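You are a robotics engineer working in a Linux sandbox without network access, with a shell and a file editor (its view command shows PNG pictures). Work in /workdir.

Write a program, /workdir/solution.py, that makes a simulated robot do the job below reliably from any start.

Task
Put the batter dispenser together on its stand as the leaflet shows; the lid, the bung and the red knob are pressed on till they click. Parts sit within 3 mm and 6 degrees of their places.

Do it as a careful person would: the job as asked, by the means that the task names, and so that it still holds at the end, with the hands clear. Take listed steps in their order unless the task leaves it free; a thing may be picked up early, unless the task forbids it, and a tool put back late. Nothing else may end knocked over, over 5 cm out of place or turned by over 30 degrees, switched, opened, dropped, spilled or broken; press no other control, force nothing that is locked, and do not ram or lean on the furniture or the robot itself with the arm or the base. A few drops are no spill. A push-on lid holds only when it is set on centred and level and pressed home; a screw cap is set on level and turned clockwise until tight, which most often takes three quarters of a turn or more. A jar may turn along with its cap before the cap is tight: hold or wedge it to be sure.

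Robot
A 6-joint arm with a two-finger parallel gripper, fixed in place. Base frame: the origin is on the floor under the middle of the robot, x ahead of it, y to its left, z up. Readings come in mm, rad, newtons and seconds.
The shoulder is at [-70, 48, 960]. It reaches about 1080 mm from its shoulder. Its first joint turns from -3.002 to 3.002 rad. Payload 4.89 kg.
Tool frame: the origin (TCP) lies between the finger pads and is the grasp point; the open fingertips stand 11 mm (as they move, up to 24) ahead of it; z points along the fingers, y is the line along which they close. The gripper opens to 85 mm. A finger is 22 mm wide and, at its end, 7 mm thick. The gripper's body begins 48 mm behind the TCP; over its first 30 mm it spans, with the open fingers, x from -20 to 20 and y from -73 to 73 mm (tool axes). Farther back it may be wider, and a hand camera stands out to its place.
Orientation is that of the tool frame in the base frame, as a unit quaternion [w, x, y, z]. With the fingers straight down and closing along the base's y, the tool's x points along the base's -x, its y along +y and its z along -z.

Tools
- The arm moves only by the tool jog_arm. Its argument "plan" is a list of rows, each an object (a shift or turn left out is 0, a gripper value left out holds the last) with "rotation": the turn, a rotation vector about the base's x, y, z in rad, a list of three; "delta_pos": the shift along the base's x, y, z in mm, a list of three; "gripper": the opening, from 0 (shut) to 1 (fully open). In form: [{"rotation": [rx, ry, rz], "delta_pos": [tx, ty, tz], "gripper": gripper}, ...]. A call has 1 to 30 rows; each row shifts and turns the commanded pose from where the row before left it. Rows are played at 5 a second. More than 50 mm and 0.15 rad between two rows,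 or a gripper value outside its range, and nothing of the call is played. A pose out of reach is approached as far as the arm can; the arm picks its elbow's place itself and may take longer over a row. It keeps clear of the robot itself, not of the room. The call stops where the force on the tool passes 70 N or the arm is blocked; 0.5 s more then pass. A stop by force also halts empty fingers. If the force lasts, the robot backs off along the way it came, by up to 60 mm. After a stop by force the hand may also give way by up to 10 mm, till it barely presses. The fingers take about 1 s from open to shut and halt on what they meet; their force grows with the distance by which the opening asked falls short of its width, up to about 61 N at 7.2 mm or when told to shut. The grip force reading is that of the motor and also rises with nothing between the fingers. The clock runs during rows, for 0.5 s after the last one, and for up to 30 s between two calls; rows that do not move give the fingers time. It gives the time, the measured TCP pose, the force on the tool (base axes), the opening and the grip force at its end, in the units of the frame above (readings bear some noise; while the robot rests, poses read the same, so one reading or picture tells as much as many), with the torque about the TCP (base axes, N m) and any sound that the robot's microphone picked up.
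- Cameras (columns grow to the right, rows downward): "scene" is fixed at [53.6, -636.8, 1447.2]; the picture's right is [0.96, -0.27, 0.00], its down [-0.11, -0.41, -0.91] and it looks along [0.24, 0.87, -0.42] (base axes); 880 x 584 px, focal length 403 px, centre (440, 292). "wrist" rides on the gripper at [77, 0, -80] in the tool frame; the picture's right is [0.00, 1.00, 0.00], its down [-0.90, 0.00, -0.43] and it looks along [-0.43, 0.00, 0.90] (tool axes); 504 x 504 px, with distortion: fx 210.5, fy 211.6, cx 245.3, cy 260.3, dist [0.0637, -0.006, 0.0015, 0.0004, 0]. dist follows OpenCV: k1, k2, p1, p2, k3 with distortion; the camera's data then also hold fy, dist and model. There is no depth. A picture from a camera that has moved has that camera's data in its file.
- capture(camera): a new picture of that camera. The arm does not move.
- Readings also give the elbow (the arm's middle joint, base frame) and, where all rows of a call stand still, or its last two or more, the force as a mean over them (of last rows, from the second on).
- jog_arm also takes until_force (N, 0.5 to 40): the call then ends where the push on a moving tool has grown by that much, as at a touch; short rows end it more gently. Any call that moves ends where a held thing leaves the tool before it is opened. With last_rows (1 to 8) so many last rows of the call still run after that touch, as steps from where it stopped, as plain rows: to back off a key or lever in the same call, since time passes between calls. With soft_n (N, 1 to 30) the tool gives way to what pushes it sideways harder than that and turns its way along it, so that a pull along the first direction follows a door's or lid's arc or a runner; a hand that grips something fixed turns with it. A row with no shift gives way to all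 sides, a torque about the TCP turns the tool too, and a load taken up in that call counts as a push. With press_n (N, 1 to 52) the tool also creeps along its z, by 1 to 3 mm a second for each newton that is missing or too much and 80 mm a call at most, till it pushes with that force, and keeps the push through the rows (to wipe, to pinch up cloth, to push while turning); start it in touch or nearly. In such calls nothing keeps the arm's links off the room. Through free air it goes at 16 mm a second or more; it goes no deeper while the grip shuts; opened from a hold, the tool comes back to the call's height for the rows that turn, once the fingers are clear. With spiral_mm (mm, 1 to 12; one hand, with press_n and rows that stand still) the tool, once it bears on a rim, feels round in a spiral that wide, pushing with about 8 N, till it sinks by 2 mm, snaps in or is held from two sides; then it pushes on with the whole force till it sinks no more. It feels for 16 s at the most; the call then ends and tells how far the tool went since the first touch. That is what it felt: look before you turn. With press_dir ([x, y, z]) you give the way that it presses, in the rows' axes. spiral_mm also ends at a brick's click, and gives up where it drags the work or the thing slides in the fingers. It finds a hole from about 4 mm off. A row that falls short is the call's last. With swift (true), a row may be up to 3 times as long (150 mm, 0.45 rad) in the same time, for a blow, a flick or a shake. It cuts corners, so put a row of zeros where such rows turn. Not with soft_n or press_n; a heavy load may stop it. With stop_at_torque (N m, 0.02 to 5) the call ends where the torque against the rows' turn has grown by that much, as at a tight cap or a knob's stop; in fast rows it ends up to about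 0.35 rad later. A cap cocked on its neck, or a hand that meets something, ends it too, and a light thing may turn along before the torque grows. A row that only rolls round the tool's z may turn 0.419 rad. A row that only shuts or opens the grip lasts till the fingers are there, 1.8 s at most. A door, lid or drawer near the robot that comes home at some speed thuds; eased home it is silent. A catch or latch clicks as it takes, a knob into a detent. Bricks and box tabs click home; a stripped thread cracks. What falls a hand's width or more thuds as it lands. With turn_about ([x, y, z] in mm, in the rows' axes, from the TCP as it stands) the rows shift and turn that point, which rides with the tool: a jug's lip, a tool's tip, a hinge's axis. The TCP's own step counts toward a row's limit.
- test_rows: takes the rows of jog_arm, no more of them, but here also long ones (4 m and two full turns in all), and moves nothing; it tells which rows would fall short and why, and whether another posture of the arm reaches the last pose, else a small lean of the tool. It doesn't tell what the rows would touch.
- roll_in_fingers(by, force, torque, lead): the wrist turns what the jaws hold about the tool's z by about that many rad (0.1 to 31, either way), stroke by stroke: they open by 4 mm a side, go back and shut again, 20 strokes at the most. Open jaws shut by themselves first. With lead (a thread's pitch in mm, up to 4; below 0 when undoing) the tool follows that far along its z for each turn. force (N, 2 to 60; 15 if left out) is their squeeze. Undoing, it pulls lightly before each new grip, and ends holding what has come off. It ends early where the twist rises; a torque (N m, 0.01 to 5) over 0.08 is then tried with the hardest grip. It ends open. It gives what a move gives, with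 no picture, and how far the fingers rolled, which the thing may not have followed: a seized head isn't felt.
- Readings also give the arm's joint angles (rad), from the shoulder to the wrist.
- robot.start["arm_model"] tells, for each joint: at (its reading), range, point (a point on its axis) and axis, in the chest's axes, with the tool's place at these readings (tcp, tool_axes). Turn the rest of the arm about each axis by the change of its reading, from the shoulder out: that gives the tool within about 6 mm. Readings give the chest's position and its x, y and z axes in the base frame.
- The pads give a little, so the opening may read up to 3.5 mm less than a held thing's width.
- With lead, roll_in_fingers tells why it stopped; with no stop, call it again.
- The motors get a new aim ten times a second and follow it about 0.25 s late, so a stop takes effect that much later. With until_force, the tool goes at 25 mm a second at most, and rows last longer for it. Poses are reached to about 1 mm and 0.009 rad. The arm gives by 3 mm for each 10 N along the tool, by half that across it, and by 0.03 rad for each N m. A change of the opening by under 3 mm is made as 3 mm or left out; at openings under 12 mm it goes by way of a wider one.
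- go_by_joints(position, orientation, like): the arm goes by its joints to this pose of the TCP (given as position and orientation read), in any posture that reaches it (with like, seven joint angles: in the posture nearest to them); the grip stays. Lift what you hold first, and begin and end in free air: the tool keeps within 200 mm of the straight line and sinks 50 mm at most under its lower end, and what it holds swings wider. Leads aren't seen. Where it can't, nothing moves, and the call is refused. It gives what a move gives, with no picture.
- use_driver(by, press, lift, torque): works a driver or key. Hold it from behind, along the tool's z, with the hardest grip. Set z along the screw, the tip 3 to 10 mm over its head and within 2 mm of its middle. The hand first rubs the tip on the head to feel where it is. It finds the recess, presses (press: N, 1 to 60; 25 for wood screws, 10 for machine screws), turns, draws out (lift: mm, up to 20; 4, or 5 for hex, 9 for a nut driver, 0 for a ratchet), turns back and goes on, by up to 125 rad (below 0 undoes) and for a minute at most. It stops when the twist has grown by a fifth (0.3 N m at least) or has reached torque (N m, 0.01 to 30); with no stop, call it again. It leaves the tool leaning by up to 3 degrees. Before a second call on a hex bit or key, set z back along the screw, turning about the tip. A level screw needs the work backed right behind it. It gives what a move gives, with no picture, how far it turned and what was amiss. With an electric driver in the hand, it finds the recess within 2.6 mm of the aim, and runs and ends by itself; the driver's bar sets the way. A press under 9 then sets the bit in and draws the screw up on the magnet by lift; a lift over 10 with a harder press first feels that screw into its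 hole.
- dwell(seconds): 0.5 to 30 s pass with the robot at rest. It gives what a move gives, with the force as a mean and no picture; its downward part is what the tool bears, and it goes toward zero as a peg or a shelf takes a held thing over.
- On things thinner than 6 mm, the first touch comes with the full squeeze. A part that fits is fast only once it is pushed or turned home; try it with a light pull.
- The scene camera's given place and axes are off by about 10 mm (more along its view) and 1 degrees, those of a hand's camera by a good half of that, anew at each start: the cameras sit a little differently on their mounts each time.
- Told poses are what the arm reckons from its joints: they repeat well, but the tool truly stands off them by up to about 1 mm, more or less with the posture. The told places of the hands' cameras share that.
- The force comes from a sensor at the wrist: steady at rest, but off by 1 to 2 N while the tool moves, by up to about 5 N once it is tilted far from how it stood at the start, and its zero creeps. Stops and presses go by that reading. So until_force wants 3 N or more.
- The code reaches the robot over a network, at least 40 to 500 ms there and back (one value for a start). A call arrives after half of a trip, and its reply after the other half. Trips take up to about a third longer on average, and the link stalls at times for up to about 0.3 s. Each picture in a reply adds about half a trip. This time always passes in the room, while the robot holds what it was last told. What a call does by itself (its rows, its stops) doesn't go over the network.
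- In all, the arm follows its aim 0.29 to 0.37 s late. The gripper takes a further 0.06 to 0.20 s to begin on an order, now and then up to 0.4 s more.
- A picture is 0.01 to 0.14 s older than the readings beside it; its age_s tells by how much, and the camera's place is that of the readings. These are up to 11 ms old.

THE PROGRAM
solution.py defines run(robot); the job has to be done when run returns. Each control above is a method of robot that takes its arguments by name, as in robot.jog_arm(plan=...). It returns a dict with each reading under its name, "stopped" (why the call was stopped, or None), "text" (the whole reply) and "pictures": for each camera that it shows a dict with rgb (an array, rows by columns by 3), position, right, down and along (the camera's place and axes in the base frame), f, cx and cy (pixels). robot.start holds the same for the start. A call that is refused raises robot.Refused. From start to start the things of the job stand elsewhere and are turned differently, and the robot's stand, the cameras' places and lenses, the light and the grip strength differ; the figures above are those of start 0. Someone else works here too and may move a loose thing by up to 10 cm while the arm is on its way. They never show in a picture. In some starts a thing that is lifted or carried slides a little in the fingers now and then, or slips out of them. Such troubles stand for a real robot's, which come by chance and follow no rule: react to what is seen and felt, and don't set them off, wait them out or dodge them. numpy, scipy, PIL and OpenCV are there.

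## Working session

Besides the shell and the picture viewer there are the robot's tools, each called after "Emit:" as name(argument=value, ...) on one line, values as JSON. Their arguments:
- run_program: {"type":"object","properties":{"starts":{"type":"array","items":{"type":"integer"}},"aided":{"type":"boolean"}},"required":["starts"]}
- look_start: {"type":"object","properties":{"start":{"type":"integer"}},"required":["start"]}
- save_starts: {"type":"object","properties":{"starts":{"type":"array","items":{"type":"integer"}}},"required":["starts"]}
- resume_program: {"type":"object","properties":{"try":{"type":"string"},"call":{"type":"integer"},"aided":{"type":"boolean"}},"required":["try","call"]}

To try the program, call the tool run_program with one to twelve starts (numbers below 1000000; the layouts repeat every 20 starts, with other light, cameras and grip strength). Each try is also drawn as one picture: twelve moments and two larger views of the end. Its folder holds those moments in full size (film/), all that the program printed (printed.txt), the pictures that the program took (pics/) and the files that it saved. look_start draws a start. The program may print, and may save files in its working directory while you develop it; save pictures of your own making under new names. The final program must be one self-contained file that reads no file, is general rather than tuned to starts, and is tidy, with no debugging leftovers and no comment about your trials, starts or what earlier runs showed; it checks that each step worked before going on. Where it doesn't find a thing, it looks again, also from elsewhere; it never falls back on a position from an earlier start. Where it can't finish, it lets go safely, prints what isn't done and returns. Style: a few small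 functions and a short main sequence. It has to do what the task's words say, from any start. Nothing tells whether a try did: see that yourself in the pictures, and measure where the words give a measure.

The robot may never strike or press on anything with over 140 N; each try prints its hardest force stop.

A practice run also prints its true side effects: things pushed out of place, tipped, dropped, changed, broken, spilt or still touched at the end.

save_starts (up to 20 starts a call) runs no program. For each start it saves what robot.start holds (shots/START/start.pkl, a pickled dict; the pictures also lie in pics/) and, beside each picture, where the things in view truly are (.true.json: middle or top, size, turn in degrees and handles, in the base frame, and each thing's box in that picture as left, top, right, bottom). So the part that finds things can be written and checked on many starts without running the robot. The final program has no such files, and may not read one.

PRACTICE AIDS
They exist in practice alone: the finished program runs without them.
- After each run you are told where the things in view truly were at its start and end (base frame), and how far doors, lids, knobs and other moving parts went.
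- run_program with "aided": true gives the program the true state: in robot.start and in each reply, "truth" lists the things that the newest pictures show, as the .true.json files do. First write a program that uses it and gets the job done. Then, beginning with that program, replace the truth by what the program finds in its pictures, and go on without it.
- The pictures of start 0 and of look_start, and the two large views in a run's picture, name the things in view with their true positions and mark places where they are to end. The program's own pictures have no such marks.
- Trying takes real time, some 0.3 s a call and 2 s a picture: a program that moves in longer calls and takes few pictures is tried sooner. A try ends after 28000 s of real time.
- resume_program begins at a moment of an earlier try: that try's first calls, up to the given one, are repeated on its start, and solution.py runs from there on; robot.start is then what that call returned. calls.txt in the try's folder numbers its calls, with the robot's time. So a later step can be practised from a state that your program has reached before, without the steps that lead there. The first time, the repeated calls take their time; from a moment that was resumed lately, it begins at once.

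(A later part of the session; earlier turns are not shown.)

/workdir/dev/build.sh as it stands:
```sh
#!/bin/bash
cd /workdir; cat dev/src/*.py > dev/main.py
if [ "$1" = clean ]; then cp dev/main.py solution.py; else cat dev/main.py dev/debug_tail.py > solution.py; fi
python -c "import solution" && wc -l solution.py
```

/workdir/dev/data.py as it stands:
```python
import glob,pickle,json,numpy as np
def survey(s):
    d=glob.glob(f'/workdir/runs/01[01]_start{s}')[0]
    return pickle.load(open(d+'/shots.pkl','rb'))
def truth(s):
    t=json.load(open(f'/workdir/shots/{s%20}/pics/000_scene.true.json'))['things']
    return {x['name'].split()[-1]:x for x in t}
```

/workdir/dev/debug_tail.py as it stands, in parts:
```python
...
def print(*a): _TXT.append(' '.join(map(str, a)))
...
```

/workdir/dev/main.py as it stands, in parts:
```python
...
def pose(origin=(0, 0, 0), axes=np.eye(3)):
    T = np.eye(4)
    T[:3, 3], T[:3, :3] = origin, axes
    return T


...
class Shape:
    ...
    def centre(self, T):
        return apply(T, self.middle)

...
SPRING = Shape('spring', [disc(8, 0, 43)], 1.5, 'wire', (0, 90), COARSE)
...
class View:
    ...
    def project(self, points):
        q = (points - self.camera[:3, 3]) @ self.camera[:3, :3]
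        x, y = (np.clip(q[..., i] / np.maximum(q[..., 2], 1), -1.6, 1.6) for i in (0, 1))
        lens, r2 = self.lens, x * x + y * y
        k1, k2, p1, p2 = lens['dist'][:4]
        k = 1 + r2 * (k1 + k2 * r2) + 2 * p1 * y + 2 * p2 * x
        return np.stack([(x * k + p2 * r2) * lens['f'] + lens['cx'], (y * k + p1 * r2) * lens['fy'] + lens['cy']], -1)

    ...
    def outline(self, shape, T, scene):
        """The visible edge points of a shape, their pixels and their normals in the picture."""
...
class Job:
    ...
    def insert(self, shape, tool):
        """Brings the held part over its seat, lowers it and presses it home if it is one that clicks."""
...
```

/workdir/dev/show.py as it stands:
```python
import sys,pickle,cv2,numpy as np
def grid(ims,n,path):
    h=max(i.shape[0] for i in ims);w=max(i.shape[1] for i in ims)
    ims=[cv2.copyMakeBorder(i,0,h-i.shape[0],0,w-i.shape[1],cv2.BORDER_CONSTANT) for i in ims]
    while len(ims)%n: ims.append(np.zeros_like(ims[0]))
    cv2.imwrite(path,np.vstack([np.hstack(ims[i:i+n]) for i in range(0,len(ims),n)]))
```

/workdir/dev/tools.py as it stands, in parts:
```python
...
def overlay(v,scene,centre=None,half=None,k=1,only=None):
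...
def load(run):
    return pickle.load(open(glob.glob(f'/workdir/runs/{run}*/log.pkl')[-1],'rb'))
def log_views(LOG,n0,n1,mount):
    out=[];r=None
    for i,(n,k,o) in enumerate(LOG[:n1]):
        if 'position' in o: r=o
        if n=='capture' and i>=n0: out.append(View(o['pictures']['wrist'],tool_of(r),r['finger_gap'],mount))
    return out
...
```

```bash
cd /workdir && cat dev/src/5_job.py; cat dev/debug_tail.py; cat dev/tools.py
```

```text
# ---------------------------------------------------------------- the job

ORDER = (HOPPER, ROD, SPRING, LID, BUNG, BAR, KNOB)
CLICKS = (LID, BUNG, KNOB)
# Each part's place on the stand, how far above it the part is brought, and the most pitch of the tool there.
SEATS = {HOPPER: ((0, -12, 66), 50, 62), ROD: ((0, -12, 67), 60, 62), SPRING: ((0, -12, 151), 108, 62),
         LID: ((0, -12, 189), 68, 27), BUNG: ((34, -12, 196), 22, 27), BAR: ((0, -12, 222), 36, 45),
         KNOB: ((0, -12, 236), 24, 17)}
# The tilts at which a toppled part is set down on its way to standing upright.
STEPS = {BUNG: (0, 10, 20), KNOB: (0, 10, 20, 78, 99), LID: (0, 15, 30), SPRING: (0,), BAR: (0, 20)}
# Survey poses: bearing and distance from the base, height, turn of the hand, outward lean.
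SURVEY = ((76, 660, 1060, 0, 0), (64, 680, 1060, 70, 0), (50, 560, 1050, 0, 28), (50, 640, 1060, 0, 0),
          (36, 680, 1060, -70, 0), (20, 640, 1060, 0, 0))
FAIR = 0.42


class Job:
    def __init__(self, robot):
        self.arm, self.scene, self.done = Arm(robot), {}, []
        self.bounds, self.area = {TABLE: pose([500, 500, BENCH])}, np.ones(PLACES.shape[:2], bool)
        self.part, self.held = None, None

    # ---- moving

    def travel(self, goal, gap=None):
        """Takes the hand, with what it holds, to a pose by a clear way."""
        arm = self.arm
        load = apply(self.held, self.part.skin[::3]) if self.part else np.zeros((0, 3))
        for corner in route(arm.tool, goal, max(arm.gap, gap or 0), {**self.scene, **self.bounds}, load):
            if not arm.is_at(corner, 1, 0.5) and not (arm.move(corner) and arm.is_at(corner, 8, 4)):
                raise Trouble(f'the arm stopped on its way ({arm.stopped})')
        if gap:
            arm.set_gap(gap)

    def settle(self, goal):
        """Takes out what is left of the error in the hand's pose."""
        if not self.arm.is_at(goal, 0.4, 0.4):
            self.arm.move(goal, 5, until_force=8)

    # ---- finding things

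    def survey(self, attempt=0):
        """Pictures of the whole work area, from other places at each attempt."""
        views = []
        for side, out, height, roll, tilt in SURVEY:
            aim = turn(Z * (side + (0, -7, 7)[attempt % 3]))
            self.travel(pose(BASE) @ aim @ pose([out + 50 * (attempt % 3), 0, height]) @ turn(Y * -tilt)
                        @ turn(Z * (roll + (0, 60, -60)[attempt % 3])) @ DOWN, 85 if self.arm.gap < 80 else None)
            views.append(self.arm.look())
        return views

    def look_at(self, shape, T, count=4):
        """Close pictures of a thing from all round."""
        bounds = {**self.bounds, TABLE: pose(Z * 45) @ self.bounds[TABLE], shape: T}
        tools = viewpoints(shape.centre(T), norm(shape.half), self.arm.eye, without(self.scene, shape), bounds, count)
        if len(tools) < 2:
            raise Trouble(f'no clear view of the {shape.name}')
        views = []
        for tool in tools[::1 if posture_for(self.arm.tool)[0][3] < 0 else -1]:
            self.travel(tool, 85 if self.arm.gap < 80 else None)
            views.append(self.arm.look())
        return views

    def find(self, shape, views, enough=0.3, area=True):
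        """Looks for a thing in some pictures of the work area, and in fresh ones if it is not in those."""
        for attempt in range(1, 4):
            T, merit = search(shape, views, self.scene, self.area & area)
            if merit > enough:
                self.scene[shape] = T
                return
            views += self.survey(attempt)
        raise Trouble(f'the {shape.name} was not found')

    def take_stock(self):
        """Finds everything on the bench, and measures the camera's mount on the stand."""
        arm, scene = self.arm, self.scene
        arm.move(raised(arm.tool, 1060))
        views = self.survey()
        self.find(STAND, views)
        self.calibrate(views)
        wood = np.argwhere(blur(plan_view('wood', views, {}, 0, self.area), 2) > 0.4)[:, ::-1].astype(np.int32)
        self.area = cv2.fillConvexPoly(np.zeros(self.area.shape, np.uint8), cv2.convexHull(wood), 1) > 0
        self.area &= norm(PLACES - scene[STAND][:3, 3], axis=-1) < 490
        self.find(LEAFLET, views)
        self.area &= distance(PLACES, {LEAFLET: scene[LEAFLET] @ pose(Z * 200)}, 300) > 215
        self.find(HOPPER, views)
        self.find(ROD, views, 0.25)
        self.calibrate(views + self.look_at(STAND, scene[STAND]))
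        for shape in (RACK, BOARD, HOPPER, ROD, LID, KNOB, BAR, BUNG, SPRING):
            self.find(shape, views)
        self.bounds[NEIGHBOURS] = pose(scene[STAND][:3, 3]) @ turn(Z * bearing((scene[BOARD] - scene[RACK])[:3, 3]))

    def calibrate(self, views):
        slack = (20, 20, 1.5, 0.1, 0.1, 8, 8, 8, 8, 0.7, 0.7, 0.7)
        self.scene[STAND], _ = fit(STAND, self.scene[STAND], views, self.scene, slack, (9, 7, 5, 4, 2.5, 1.5, 1.2))
        self.arm.mount = inv(views[0].told) @ views[0].camera
        self.bounds[TABLE] = pose(self.scene[STAND][:3, 3])

    def recheck(self, shape, views):
        """Fits a thing anew, or seeks it near by if it is not where it was. Gives how far it has moved."""
        old = self.scene[shape]
        T, merit = fit(shape, old, views, self.scene, LEVEL if shape in FIXED else LOOSE)
        if merit < FAIR:
            T, merit = search(shape, views, self.scene, self.area & near(shape.centre(old), 130))
        if merit < FAIR:
            del self.scene[shape]
            return np.inf
        self.scene[shape] = T
        return norm(shape.centre(T) - shape.centre(old))

    def check_others(self, shape, views):
        """Follows up the things round a part that are in plain view. Tells whether all were in place."""
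        steady, centre = True, shape.centre(self.scene[shape])
        for other, T in without(self.scene, shape, LEAFLET, *self.done).items():
            if distance(centre[None], {other: T}, 150)[0] < 150 and share_seen(other, T, views, self.scene) > 0.6:
                if fit(other, T, views, self.scene, TIGHT)[1] < 0.25:
                    steady &= self.recheck(other, views) < 5
        return steady

    def locate(self, shape):
        """Gets a part's exact pose from close pictures, following it if it has been moved."""
        elsewhere = np.ones_like(self.area)
        for attempt in range(6):
            if shape not in self.scene:
                self.find(shape, self.survey(attempt), 0.25, elsewhere)
            guess = self.scene[shape]
            views = self.look_at(shape, guess)
            results = [search(shape, views, self.scene, self.area & near(shape.centre(guess), 130))]
            results.append(refit(shape, guess, views, self.scene))
            T, merit = max(results, key=lambda result: result[1])
            if merit < FAIR:
                del self.scene[shape]
                elsewhere &= ~near(shape.centre(guess), 15)
                continue
            self.scene[shape] = T
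            self.check_others(shape, views)
            if norm(shape.centre(T) - shape.centre(guess)) < 35:
                return
        raise Trouble(f'the {shape.name} was not found')

    # ---- handling

    def seat(self, shape):
        """The pose in which a part belongs."""
        return self.scene[STAND] @ pose(SEATS[shape][0])

    def plan(self, shape):
        """Gives a grasp, the tool's pose at the far end and whether that is the part's seat.

        A part that cannot go straight to its seat is turned further upright or brought into the open.
        """
        T, scene, (_, rise, most) = self.scene[shape], {**self.scene, **self.bounds}, SEATS[shape]
        options, spots = list(grasps(shape, T)), list(free_spots(without(scene, shape)))
        seats = [self.seat(shape) @ turn(Z * spin) for spin in SPINS.get(shape, range(0, 360, 15))]
        direct = [g for g in options if g.pitch < most and (lean(g.tool) < 47 or shape not in STEPS)]
        if move := best_move(shape, direct, lambda g: [seat @ inv(g.held) for seat in seats], rise, scene):
            return *move, True

        def spot_goals(posture):
            parts = [shape.resting(turn(Z * yaw) @ posture, spot) for spot in spots for yaw in range(0, 360, 30)]
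            return lambda g: [pose(Z * 0.5) @ part @ inv(g.held) for part in parts]
        for tilt in STEPS.get(shape, ()):
            if tilt < angle(T[:3, 2], Z) - 25:
                if move := best_move(shape, options, spot_goals(turn(Y * tilt)), 45, scene):
                    return *move, False
        if move := best_move(shape, rough_grasps(shape, T), spot_goals(pose(axes=T[:3, :3])), 45, scene):
            return *move, False
        raise Trouble(f'no way to take the {shape.name}')

    def pick(self, shape, grasp):
        arm = self.arm
        self.travel(grasp.hover, grasp.opening)
        self.settle(grasp.hover)
        views = [arm.look()]
        T, met = fit(shape, self.scene[shape], views, self.scene, TIGHT)
        if met < 0.25 or norm(shape.centre(T) - shape.centre(self.scene[shape])) > 2.5 or not self.check_others(shape, views):
            raise Trouble(f'things have moved round the {shape.name}')
        if not arm.move(grasp.tool, 4, until_force=7) and not arm.is_at(grasp.tool, 2, 3):
            arm.move(grasp.hover, 10)
            raise Trouble(f'the fingers met something on the way to the {shape.name}')
        arm.set_gap(0)
        if not -4.5 < arm.gap - grasp.width < 4 or arm.gap < 1:
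            arm.set_gap(grasp.opening)
            arm.move(grasp.hover, 10)
            raise Trouble(f'the fingers missed the {shape.name}')
        self.part, self.held = shape, inv(arm.tool) @ grasp.part
        self.held[1, 3] = grasp.held[1, 3]
        del self.scene[shape]
        arm.move(grasp.hover, 10)
        self.check_hold()

    def check_hold(self):
        """Makes sure that the part is still in the fingers and measures how it sits there."""
        arm, shape = self.arm, self.part
        if arm.gap < 1:
            self.part = None
            raise Trouble(f'the {shape.name} slipped out')
        view = arm.look()
        tries = [fit(shape, arm.tool @ self.held, [view], {}, IN_HAND, windows, arm.tool[:3, :3])
                 for windows in ((3, 2, 1.5, 1.2), (12, 8, 5, 3, 2, 1.5, 1.2))]
        T, met = tries[1] if tries[1][1] > tries[0][1] + 0.05 else tries[0]
        if met > 0.25:
            self.held = inv(arm.tool) @ T
        return view

    def release(self, rise=45):
        """Takes the load off the fingers, opens them and draws the hand up."""
        arm = self.arm
        for _ in range(3):
            if arm.force[2] > 4:
                arm.move(pose(Z * min(0.3 * (arm.force[2] - 2), 15)) @ arm.tool, 4)
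        self.scene[self.part], self.part = arm.tool @ self.held, None
        arm.set_gap(arm.gap + 10)
        arm.move(pose(Z * rise) @ arm.tool, 15)

    def set_down(self, tool):
        """Puts the held part down on a board."""
        self.travel(pose(Z * 45) @ tool)
        self.check_hold()
        lowest = apply(tool @ self.held, self.part.skin)[:, 2].min() - self.scene[BOARD][2, 3] - 8
        self.arm.move(pose(Z * (6 - lowest)) @ tool, 10)
        self.arm.move(pose(Z * (-1.5 - lowest)) @ tool, 1.5, until_force=3.5)
        self.release()

    def insert(self, shape, tool):
        """Brings the held part over its seat, lowers it and presses it home if it is one that clicks."""
        arm, rise = self.arm, SEATS[shape][1]
        self.travel(pose(Z * rise) @ tool)
        for attempt in range(3):
            self.check_hold()
            tool = aimed(shape, self.seat(shape), arm.tool @ self.held) @ inv(self.held)
            self.settle(pose(Z * rise) @ tool)
            arm.move(pose(Z * (1 if shape is SPRING else -2)) @ tool, 3, until_force=5)
            short = (arm.tool - tool)[2, 3]
            if short < (13 if shape is KNOB else 7 if shape in CLICKS else 3.5):
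                break
            arm.move(pose(Z * rise) @ tool, 10)
        else:
            raise Trouble(f'the {shape.name} does not go in')
        clicked = shape not in CLICKS or self.press(tool)
        self.release(rise)
        if not clicked:
            raise Trouble(f'the {shape.name} did not click')

    def press(self, tool):
        """Pushes down, harder if need be, until a click is heard."""
        arm = self.arm
        for force in (38, 14):
            arm.move(pose(Z * -18) @ pose([*tool[:2, 3], arm.tool[2, 3]], tool[:3, :3]), 2.5, until_force=force)
            if 'snap' in arm.heard or 'click' in arm.heard:
                return True
        return False

    def inspect(self, shape):
        """Checks in close pictures that a part sits in its place."""
        views = self.look_at(shape, self.seat(shape), 3)
        self.scene[STAND], _ = fit(STAND, self.scene[STAND], views, self.scene, (2, 2, 0.3, 0.1, 0.1, 1))
        seat = aimed(shape, self.seat(shape), self.scene[shape])
        T, met = fit(shape, seat, views, self.scene, (3, 3, 3, 2, 2, 4))
        self.scene[shape] = T
        if met < 0.25 or norm(shape.centre(T) - shape.centre(seat)) > 3 or norm(turn_between(seat, T)) > 5:
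            raise Trouble(f'the {shape.name} does not sit in its place')

    def assemble(self, shape):
        """Gets one part into its place. Tells whether that worked."""
        for _ in range(9):
            try:
                self.locate(shape)
                grasp, tool, final = self.plan(shape)
                self.pick(shape, grasp)
                if not final:
                    self.set_down(tool)
                    continue
                self.insert(shape, tool)
                self.inspect(shape)
                self.done.append(shape)
                return True
            except Trouble as trouble:
                print(trouble)
                self.put_aside()
        return False

    def put_aside(self):
        """Sets down what the hand holds on a free spot."""
        if self.part:
            shape, scene = self.part, {**self.scene, **self.bounds}
            posture = pose(axes=(self.arm.tool @ self.held)[:3, :3])
            tools = (shape.resting(turn(Z * yaw) @ posture, spot) @ inv(self.held)
                     for spot in free_spots(scene, 6) for yaw in range(0, 360, 30))
            self.set_down(next(T for T in tools if room([T, pose(Z * 45) @ T], self.arm.gap + 10, scene) >= 0))


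def aimed(shape, seat, now):
    """The seat, spun to the one of its like poses that is nearest to the part's present pose."""
    spins = SPINS.get(shape, np.arange(0, 360, 1.0))
    return min((seat @ turn(Z * spin) for spin in spins), key=lambda T: -np.trace(T[:3, :3].T @ now[:3, :3]))


def run(robot):
    job = Job(robot)
    try:
        job.take_stock()
        for part in ORDER:
            if not job.assemble(part):
                break
    except (Trouble, robot.Refused) as trouble:
        print(trouble)
    left = [part.name for part in ORDER if part not in job.done]
    print('Not in place: ' + ', '.join(left) if left else 'The dispenser is put together.')


# ======== development only ========
import pickle as _pk, time as _time, traceback as _tb
_LOG, _EV, _TXT, _print = [], [], [], print
def print(*a): _TXT.append(' '.join(map(str, a)))
def _d(s, T): return 'None' if T is None else f"{s.centre(T).round(1).tolist()} tilt {angle(T[:3,2],Z):.1f} yaw {bearing(T[:3,0]):.1f}"
class _Rec:
    def __init__(s, r): s.r, s.start, s.Refused, s.t, s.truth = r, r.start, r.Refused, 0, {}
    def __getattr__(s, n):
        def call(**k):
            o = getattr(s.r, n)(**k); _LOG.append((n, k, {a: b for a, b in o.items() if a != 'text'})); s.t = o.get('time', s.t)
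            if o.get('stopped') or o.get('heard') or 'until_force' in k:
                print(f"      #{len(_LOG)} t{s.t} {o['position']} F{o['wrist_force']} gap {o['finger_gap']} {str(o.get('stopped') or '')[:40]} {o.get('heard') or ''}")
            if 'truth' in o: s.truth = {x['name'].split()[-1]: x for x in o['truth']}
            return o
        return call
def _wrap(name):
    f = getattr(Job, name)
    def g(self, *a, **k):
        t0 = _time.process_time(); n0 = len(_LOG); sh = a[0] if a and isinstance(a[0], Shape) else self.part
        before = self.held
        try: r = f(self, *a, **k)
        finally:
            _EV.append(dict(name=name, shape=sh and sh.name, n0=n0, n1=len(_LOG), mount=self.arm.mount, held=self.held, part=self.part and self.part.name, tool=self.arm.tool,
                            scene={s.name: T for s, T in self.scene.items()}, bounds={s.name: T for s, T in self.bounds.items()}, area=np.packbits(self.area), done=[s.name for s in self.done]))
        msg = ''
        if name in ('locate', 'inspect', 'find', 'recheck') and sh in self.scene:
            msg = _d(sh, self.scene[sh]); t = self.arm.robot.truth.get(sh.name)
            if t and name != 'find': msg += f" | true {t['centre']} {t['tilt']} {t['yaw']}"
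            if name == 'inspect': msg += f" off {(inv(self.seat(sh)) @ self.scene[sh])[:3,3].round(1)}"
        if name == 'calibrate': msg = f"{self.arm.mount[:3,3].round(2)} {turn_between(np.eye(4), self.arm.mount).round(2)} {_d(STAND, self.scene[STAND])}"
        if name == 'plan': msg = f"final {r[2]} cost {r[0].cost:.0f} pitch {r[0].pitch:.0f} lean {lean(r[0].tool):.0f}->{lean(r[1]):.0f} w{r[0].width:.0f}/{r[0].opening:.0f} to {r[1][:3,3].round()} tilt {angle((r[1] @ r[0].held)[:3,2], Z):.0f}"
        if name == 'check_hold': msg = f"slide {(sh.centre(self.held) - sh.centre(before)).round(1)} {turn_between(before, self.held).round(1)} gap {self.arm.gap}"
        print(f"{name} {sh.name if sh else ''} #{len(_LOG)} {msg} m={_M[-3:]} [{_time.process_time() - t0:.0f}s]"); _M.clear()
        return r
    setattr(Job, name, g)
_M = []
def _merit(name):
    f = globals()[name]
    def g(*a, **k):
        n = len(_M); r = f(*a, **k); del _M[n:]; _M.append(f'{name[0]}{a[0].name[:2]}{r[1]*100:.0f}'); return r
    globals()[name] = g
for _n in ('fit', 'refit', 'search'): _merit(_n)
for _n in ('locate', 'inspect', 'find', 'calibrate', 'plan', 'check_hold', 'recheck', 'pick', 'insert', 'set_down'): _wrap(_n)
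_run = run
def run(robot):
    rec = _Rec(robot)
    try: _run(rec)
    except Exception: print(_tb.format_exc())
    _pk.dump((robot.start, _LOG, _EV), open('log.pkl', 'wb'))
    print(f'end t={rec.t} calls={len(_LOG)} cpu={_time.process_time():.0f}')
    open('dbg.txt', 'w').write('\n'.join(_TXT) + '\n'); _print(_TXT[-2][-200:], _TXT[-1])
import sys,os,time,pickle;sys.path.insert(0,'/workdir/dev')
os.system('cat /workdir/dev/src/*.py > /workdir/dev/main.py')
import main
from main import *
from data import *
from show import grid
cv2.setNumThreads(1)
ALL=dict(stand=STAND,rack=RACK,board=BOARD,leaflet=LEAFLET,hopper=HOPPER,rod=ROD,spring=SPRING,lid=LID,bung=BUNG,bar=BAR,knob=KNOB)
def tool_of(r):
    w,x,y,z=r['orientation'];return pose(r['position'],Rotation.from_quat([x,y,z,w]).as_matrix())
def mount_of(m): return pose(m[:3],Rotation.from_rotvec(m[3:]).as_matrix())
def views_of(sh,m): return [View(c['pictures']['wrist'],tool_of(r),r['finger_gap'],m) for n,r,c in sh]
def overlay(v,scene,centre=None,half=None,k=1,only=None):
    im=v.lens['rgb'][:,:,::-1].copy();o=np.zeros(2)
    if centre is not None:
        o=np.round(v.project(np.array(centre)[None])[0])-half
        im=cv2.warpAffine(im,np.array([[k,0,-o[0]*k],[0,k,-o[1]*k]],float),(int(2*half*k),)*2,flags=cv2.INTER_CUBIC)
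    elif k!=1: im=cv2.warpAffine(im,np.array([[k,0,0],[0,k,0]],float),(int(504*k),)*2,flags=cv2.INTER_CUBIC)
    for s,T in scene.items():
        if only and s not in only: continue
        for u in (v.outline(s,T,scene)[1]-o)*k: cv2.circle(im,tuple(np.round(u*8).astype(int).tolist()),6,(0,255,0),-1,cv2.LINE_AA,3)
    return im
def desc(s,T): return f"{s.centre(T).round(1)} tilt {angle(T[:3,2],Z):.0f} yaw {bearing(T[:3,0]):.0f}"
def load(run):
    return pickle.load(open(glob.glob(f'/workdir/runs/{run}*/log.pkl')[-1],'rb'))
def log_views(LOG,n0,n1,mount):
    out=[];r=None
    for i,(n,k,o) in enumerate(LOG[:n1]):
        if 'position' in o: r=o
        if n=='capture' and i>=n0: out.append(View(o['pictures']['wrist'],tool_of(r),r['finger_gap'],mount))
    return out
def scene_of(ev): return {ALL[k]:v for k,v in ev['scene'].items()}
```

```bash
cd /workdir; cat runs/012_start43/dbg.txt; cat dev/data.py; cat tmp/c.py
```

```text
import glob,pickle,json,numpy as np
def survey(s):
    d=glob.glob(f'/workdir/runs/01[01]_start{s}')[0]
    return pickle.load(open(d+'/shots.pkl','rb'))
def truth(s):
    t=json.load(open(f'/workdir/shots/{s%20}/pics/000_scene.true.json'))['things']
    return {x['name'].split()[-1]:x for x in t}
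import sys;sys.path.insert(0,'dev')
from tools import *
st,LOG,EV=load(sys.argv[1]);C=tool_of(st)
for i,(n,k,o) in enumerate(LOG):
    if n!='jog_arm': continue
    for r in k['plan']:
        C=pose(C[:3,3]+r.get('delta_pos',[0,0,0]),turn(np.degrees(r.get('rotation',[0,0,0])))[:3,:3]@C[:3,:3])
    T=tool_of(o)
    if i>25: print(i+1,len(k['plan']),(T-C)[:3,3].round(1),turn_between(C,T).round(2),o['stopped'])cat: runs/012_start43/dbg.txt: No such file or directory
```

```bash
cd /workdir && python tmp/c.py 012; ls runs/012_start43; cat runs/012_start43/printed.txt | cut -c1-220 | head -60
```

```text
27 30 [-4.  -1.2  2.4] [-0.07  0.17  0.06] None
28 1 [-3.8 -1.4  2.3] [ 0.03  0.12 -0.1 ] None
29 2 [-3.8 -2.   1.9] [-0.01 -0.24 -0.18] None
31 12 [-3.8 -2.5  2. ] [ 0.19 -0.02  0.16] None
33 17 [-4.8 -1.7  2.2] [-0.14  0.08  0.17] None
34 2 [-5.  -1.2  2.4] [-0.23  0.39  0.25] None
36 5 [-4.6 -1.7  2.2] [-0.26 -0.03 -0.  ] None
37 2 [-5.  -2.2  1.8] [-0.1  -0.02  0.24] None
39 12 [-4.6 -2.2  1.2] [0.2  0.13 0.12] None
41 12 [-4.9 -2.7  2.6] [0.08 0.15 0.04] None
42 2 [-5.2 -3.1  2.9] [ 0.14  0.06 -0.05] None
44 19 [-6.  -3.2  1.8] [-0.04  0.15 -0.21] None
45 2 [-5.4 -2.8  2.3] [-0.19 -0.17  0.1 ] None
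47 18 [-4.2 -3.3  2.5] [-0.15 -0.11  0.16] None
48 2 [-4.9 -3.3  2.6] [ 0.07 -0.12  0.21] None
50 27 [-5.2 -3.2  3. ] [ 0.02 -0.05  0.15] None
52 15 [-5.3 -3.   1.4] [-0.04  0.05 -0.17] None
53 2 [-5.6 -2.5  2.3] [-0.04  0.06  0.11] None
55 27 [-5.1 -3.6  1.1] [-0.31 -0.   -0.15] None
56 2 [-5.  -4.2  1.3] [-0.11 -0.18 -0.11] None
57 2 [-4.7 -3.4  1.6] [-0.11 -0.18 -0.11] None
58 2 [-4.8 -4.2  0.6] [-0.31  0.3  -0.07] None
60 12 [-5.  -3.5  1.6] [-0.11  0.12 -0.03] None
61 2 [-5.  -3.6  1.7] [-0.15  0.28 -0.03] None
62 6 [-4.4 -3.4  1.1] [-0.08  0.32  0.01] None
calls.txt
film
film.png
log.pkl
pics
printed.txt
solution.py
find stand #16 [581.8, 535.1, 815.7] tilt 0.2 yaw 120.6 m=['sst38'] [9s]
calibrate  #16 [ 0.62 -4.52  7.95] [-0.27 -0.21  0.32] [580.7, 534.6, 815.9] tilt 0.1 yaw 120.8 m=['fst68'] [0s]
find leaflet #16 [761.3, 719.9, 865.3] tilt 120.0 yaw -136.8 m=['sle82'] [2s]
find hopper #16 [429.1, 710.1, 813.3] tilt 1.9 yaw 0.4 m=['sho55'] [4s]
find rod #16 [386.6, 581.4, 834.7] tilt 0.2 yaw 0.1 m=['sro53'] [1s]
calibrate  #26 [ 0.66 -4.28  8.26] [-0.21 -0.2   0.3 ] [580.6, 534.7, 815.4] tilt 0.1 yaw 120.7 m=['fst66'] [1s]
find rack #26 [399.3, 670.7, 789.3] tilt 0.0 yaw -42.0 m=['sra63'] [5s]
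find board #26 [713.9, 347.5, 749.2] tilt 0.0 yaw -48.7 m=['sbo70'] [1s]
find hopper #26 [428.9, 710.1, 812.9] tilt 1.9 yaw 0.3 m=['sho61'] [3s]
find rod #26 [386.6, 581.5, 834.5] tilt 0.2 yaw 0.1 m=['sro56'] [2s]
find lid #26 [782.0, 319.1, 759.8] tilt 0.7 yaw 100.6 m=['sli57'] [5s]
find knob #26 [592.6, 333.9, 757.1] tilt 3.5 yaw 0.6 m=['skn86'] [1s]
find bar #26 [379.3, 641.5, 750.7] tilt 1.0 yaw -41.7 m=['sba78'] [1s]
find bung #26 [686.3, 250.1, 756.0] tilt 3.5 yaw 0.1 m=['sbu71'] [2s]
find spring #43 [619.6, 264.7, 763.3] tilt 3.5 yaw -0.2 m=['ssp18', 'ssp31'] [6s]
locate hopper #54 [429.3, 710.9, 812.9] tilt 0.5 yaw -0.2 | true [429.0, 711.0, 814.0] 0 -42.0 m=['fro65', 'fra63', 'fba64'] [5s]
plan hopper #54 final True cost 0 pitch 0 lean 0->0 w3/17 to [554. 577. 937.] tilt 0 m=[] [1s]
      #58 t176.4 [382.8, 689.0, 927.3] F[-0.8, 0.2, -0.5] gap 17.2  
      #60 t180.5 [382.6, 690.5, 884.4] F[-0.7, 0.1, -0.1] gap 17.2  
Traceback (most recent call last):
  File "solution.py", line 1042, in run
    try: _run(rec)
         ~~~~^^^^^
  File "solution.py", line 989, in run
    if not job.assemble(part):
           ~~~~~~~~~~~~^^^^^^
  File "solution.py", line 955, in assemble
    self.pick(shape, grasp)
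    ~~~~~~~~~^^^^^^^^^^^^^^
  File "solution.py", line 1016, in g
    try: r = f(self, *a, **k)
             ~^^^^^^^^^^^^^^^
  File "solution.py", line 875, in pick
    self.check_hold()
    ~~~~~~~~~~~~~~~^^
  File "solution.py", line 1016, in g
    try: r = f(self, *a, **k)
             ~^^^^^^^^^^^^^^^
  File "solution.py", line 886, in check_hold
    T, met = tries[tries[1][1] > tries[0][1] + 0.05]
             ~~~~~^^^^^^^^^^^^^^^^^^^^^^^^^^^^^^^^^^
TypeError: list indices must be integers or slices, not numpy.bool
```

```bash
cd /workdir && sed -i 's/if i>25: print/print/' tmp/c.py && python tmp/c.py 012 | head -22; sed -n 1,30p runs/012_start43/calls.txt | cut -c1-200
```

```text
1 3 [-0.1  0.1  0.3] [0. 0. 0.] None
2 12 [-0.3  0.2 -0.1] [-0.02 -0.16  0.1 ] None
4 12 [-0.5 -0.4 -0.2] [ 0.07  0.05 -0.05] None
6 17 [-0.6 -1.5  0.8] [-0.14  0.03 -0.  ] None
7 2 [-0.2 -1.5  0.6] [0.05 0.02 0.14] None
9 5 [-0.4 -1.2 -0.4] [-0.01  0.02  0.16] None
10 2 [-0.7 -1.  -0.2] [ 0.04 -0.08  0.21] None
12 12 [-0.4 -1.9  0.1] [0.35 0.18 0.13] None
14 12 [-1.2 -2.6  0.6] [-0.13  0.13 -0.06] None
15 2 [-1.7 -2.   1.1] [0.23 0.07 0.09] None
17 24 [-2.  -2.9  1.4] [-0.02 -0.25 -0.11] None
18 2 [-2.  -3.   1.5] [-0.19 -0.03 -0.09] None
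20 16 [-1.6 -3.1  1.3] [-0.13  0.12  0.08] None
22 26 [-2.6 -3.1  1.1] [-0.22 -0.01  0.24] None
23 2 [-2.5 -3.6  1.5] [ 0.19  0.21 -0.24] None
25 16 [-2.9 -3.3  1.7] [ 0.17 -0.16  0.09] None
27 30 [-4.  -1.2  2.4] [-0.07  0.17  0.06] None
28 1 [-3.8 -1.4  2.3] [ 0.03  0.12 -0.1 ] None
29 2 [-3.8 -2.   1.9] [-0.01 -0.24 -0.18] None
31 12 [-3.8 -2.5  2. ] [ 0.19 -0.02  0.16] None
33 17 [-4.8 -1.7  2.2] [-0.14  0.08  0.17] None
34 2 [-5.  -1.2  2.4] [-0.23  0.39  0.25] None
1 1.6 s jog_arm
2 5.0 s jog_arm
3 5.4 s capture
4 9.0 s jog_arm
5 9.4 s capture
6 14.1 s jog_arm
7 15.4 s jog_arm
8 15.8 s capture
9 18.1 s jog_arm
10 19.4 s jog_arm
11 19.8 s capture
12 23.5 s jog_arm
13 23.9 s capture
14 27.6 s jog_arm
15 28.9 s jog_arm
16 29.3 s capture
17 52.1 s jog_arm
18 53.5 s jog_arm
19 53.9 s capture
20 58.3 s jog_arm
21 58.7 s capture
22 65.2 s jog_arm
23 66.6 s jog_arm
24 67.0 s capture
25 71.4 s jog_arm
26 71.8 s capture
27 102.3 s jog_arm
28 103.5 s jog_arm
29 104.9 s jog_arm
30 105.3 s capture
```

```bash
cd /workdir && dev/build.sh
```

```text
1047 solution.py
```

Emit:
run_program(starts=[43], aided=true)

```text
start 43: the program ran to its end; ended at 829 s after 337 calls; force stops 0; side effects: none; picture: runs/013_start43/film.png
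truly, at the start (base frame, mm): dispenser stand middle [581.0, 535.0, 815.0], turned 121.0 degrees; batter hopper middle [429.0, 711.0, 814.0], turned -42.0 degrees; valve rod middle [387.0, 581.0, 834.0], turned -42.0 degrees; valve spring middle [619.0, 266.0, 764.0], turned -5.0 degrees; lifting bar middle [379.0, 642.0, 750.0], turned -41.0 degrees; hopper lid middle [781.0, 319.0, 759.0], turned 100.0 degrees; filler bung middle [686.0, 250.0, 755.0], turned -49.0 degrees; red rod knob middle [592.0, 334.0, 756.0], turned -76.0 degrees; grey prep board middle [400.0, 671.0, 789.0], turned -42.0 degrees
truly, at the end (base frame, mm): dispenser stand middle [581.0, 535.0, 815.0], turned 121.0 degrees; batter hopper middle [591.0, 541.0, 866.0], turned 11.0 degrees; valve rod middle [592.0, 541.0, 894.0], turned -87.0 degrees; valve spring middle [619.0, 266.0, 764.0], turned -5.0 degrees; lifting bar middle [380.0, 645.0, 750.0], turned -42.0 degrees; hopper lid middle [781.0, 319.0, 759.0], turned 100.0 degrees; filler bung middle [686.0, 250.0, 755.0], turned -49.0 degrees; red rod knob middle [592.0, 334.0, 756.0], turned -76.0 degrees; grey prep board middle [714.0, 347.0, 749.0], turned -49.0 degrees
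Not in place: spring, lid, bung, bar, knob end t=827.9 calls=337 cpu=119
```

```bash
cd /workdir && cat runs/013_start43/dbg.txt | cut -c1-200 | tail -n +15
```

```text
find spring #40 [463.1, 752.0, 766.4] tilt 2.9 yaw -0.4 m=['ssp27', 'ssp42'] [6s]
locate hopper #50 [429.3, 710.8, 812.5] tilt 0.6 yaw -0.3 | true [429.0, 711.0, 814.0] 0 -42.0 m=['fro66', 'fra64', 'fba64'] [6s]
plan hopper #50 final True cost 1 pitch 0 lean 1->0 w3/17 to [554. 576. 936.] tilt 0 m=[] [1s]
      #54 t167.2 [435.8, 762.1, 927.1] F[-0.5, -0.3, 0.0] gap 17.2  
      #56 t171.4 [435.9, 762.3, 882.9] F[-1.0, -0.1, 0.4] gap 17.2  
check_hold hopper #59 slide [ 0.8 -0.1 -0.4] [-0.  -0.1 -0. ] gap 3.5 m=['fho42', 'fho53', 'fho53'] [0s]
pick hopper #59  m=[] [0s]
check_hold hopper #63 slide [ 0.   0.2 -0.2] [ 0.  -0.1 -0. ] gap 3.5 m=['fho53', 'fho52'] [0s]
      #64 t186.2 [555.2, 577.2, 985.8] F[-0.7, 0.4, -2.8] gap 3.5  
      #65 t191.0 [555.4, 577.1, 935.5] F[-0.8, 0.1, -1.9] gap 3.5 stopped in row 19: the force on the tool 
insert hopper #67  m=[] [0s]
inspect hopper #76 [591.3, 541.8, 864.7] tilt 0.4 yaw 165.7 | true [592.0, 541.0, 866.0] 0 11.0 off [ 1.1 -0.9 -1. ] m=['fst68', 'fho60'] [1s]
locate rod #87 [387.1, 584.4, 833.5] tilt 0.1 yaw 0.1 | true [387.0, 584.0, 834.0] 0 -42.0 m=['fst59', 'fra61', 'fba68'] [3s]
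plan rod #87 final True cost 0 pitch 0 lean 0->0 w8/22 to [591. 541. 986.] tilt 0 m=[] [0s]
      #90 t254.8 [387.1, 583.8, 972.1] F[-0.9, -0.4, -0.3] gap 21.6  
      #92 t259.1 [387.0, 584.7, 925.8] F[-1.0, -0.5, 0.3] gap 21.6  
check_hold rod #95 slide [-1.   0.1  0.3] [-0.1 -0.2 -0. ] gap 7.9 m=['fba69', 'fro64', 'fro64'] [0s]
pick rod #95  m=[] [0s]
check_hold rod #99 slide [ 0.2 -0.1  0.3] [ 0.2  0.2 -0. ] gap 7.9 m=['fro58', 'fro58'] [0s]
      #100 t272.6 [590.3, 540.5, 1046.2] F[-0.9, -0.4, -1.1] gap 7.9  
      #101 t278.3 [590.3, 540.4, 985.5] F[-0.9, -0.3, 0.6] gap 7.9 stopped in row 22: the force on the tool 
insert rod #103  m=[] [0s]
inspect rod #113 [591.6, 541.3, 893.7] tilt 0.8 yaw 150.7 | true [592.0, 541.0, 894.0] 1 -87.0 off [0.6 0.4 0.7] m=['fst70', 'fro37'] [1s]
find spring #139 [619.5, 265.1, 767.1] tilt 3.8 yaw -0.1 m=['ssp6', 'rsp0', 'ssp32'] [2s]
find spring #161 [686.3, 255.9, 758.4] tilt 6.8 yaw -3.4 m=['ssp18', 'rsp17', 'ssp32'] [3s]
find spring #199 [754.8, 272.4, 742.3] tilt 96.9 yaw 122.9 m=['rsp1', 'ssp22', 'ssp28'] [6s]
the spring was not found
find spring #287 [619.3, 266.8, 760.5] tilt 7.0 yaw -0.6 m=['ssp12', 'ssp24', 'ssp25'] [8s]
find spring #312 [757.9, 256.8, 743.8] tilt 12.6 yaw 2.3 m=['ssp17', 'rsp18', 'ssp25'] [3s]
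find spring #337 [689.4, 252.8, 748.3] tilt 11.4 yaw -2.8 m=['ssp17', 'rsp0', 'ssp48'] [3s]
no clear view of the spring
no clear view of the spring
no clear view of the spring
no clear view of the spring
no clear view of the spring
no clear view of the spring
no clear view of the spring
no clear view of the spring
Not in place: spring, lid, bung, bar, knob
end t=827.9 calls=337 cpu=119
```

```bash
cd /workdir && cat > tmp/d.py <<'E'
import sys;sys.path.insert(0,'dev')
from tools import *
st,LOG,EV=load('013')
ev=[e for e in EV if e['name']=='find' and e['shape']=='spring']
for e in ev: print(e['n0'],e['n1'])
vs=log_views(LOG,139,152,ev[1]['mount'])
T=pose([619,266,743])
ims=[]
for v in vs[:4]:
    c=SPRING.centre(T)
    print(norm(v.camera[:3,3]-c), v.camera[:3,3]-c)
    ims.append(overlay(v,{},c,50,4))
for v in vs[:4]:
    w=v.colours['wire'];o=np.round(v.project(c[None])[0])-50
    im=cv2.warpAffine((np.dstack([w]*3)*255).astype(np.uint8),np.array([[4,0,-o[0]*4],[0,4,-o[1]*4]],float),(400,400))
    for u in (v.outline(SPRING,T,{})[1]-o)*4: cv2.circle(im,tuple(np.round(u).astype(int).tolist()),1,(0,255,0),-1)
    ims.append(im)
cv2.imwrite('tmp/o.png',np.vstack([np.hstack(ims[:4]),np.hstack(ims[4:])]))
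E
python tmp/d.py
```

```text
23 40
139 139
161 161
184 199
217 259
274 287
312 312
337 337
156.74193216966245 [105.25826095 -38.38749202 109.61355874]
156.49255563045227 [ -37.22726934 -106.09523102  108.84784031]
156.6721729426358 [-105.22397225   37.27520388  109.93018063]
156.243104871736 [ 38.52451212 104.01548636 110.03884942]
```

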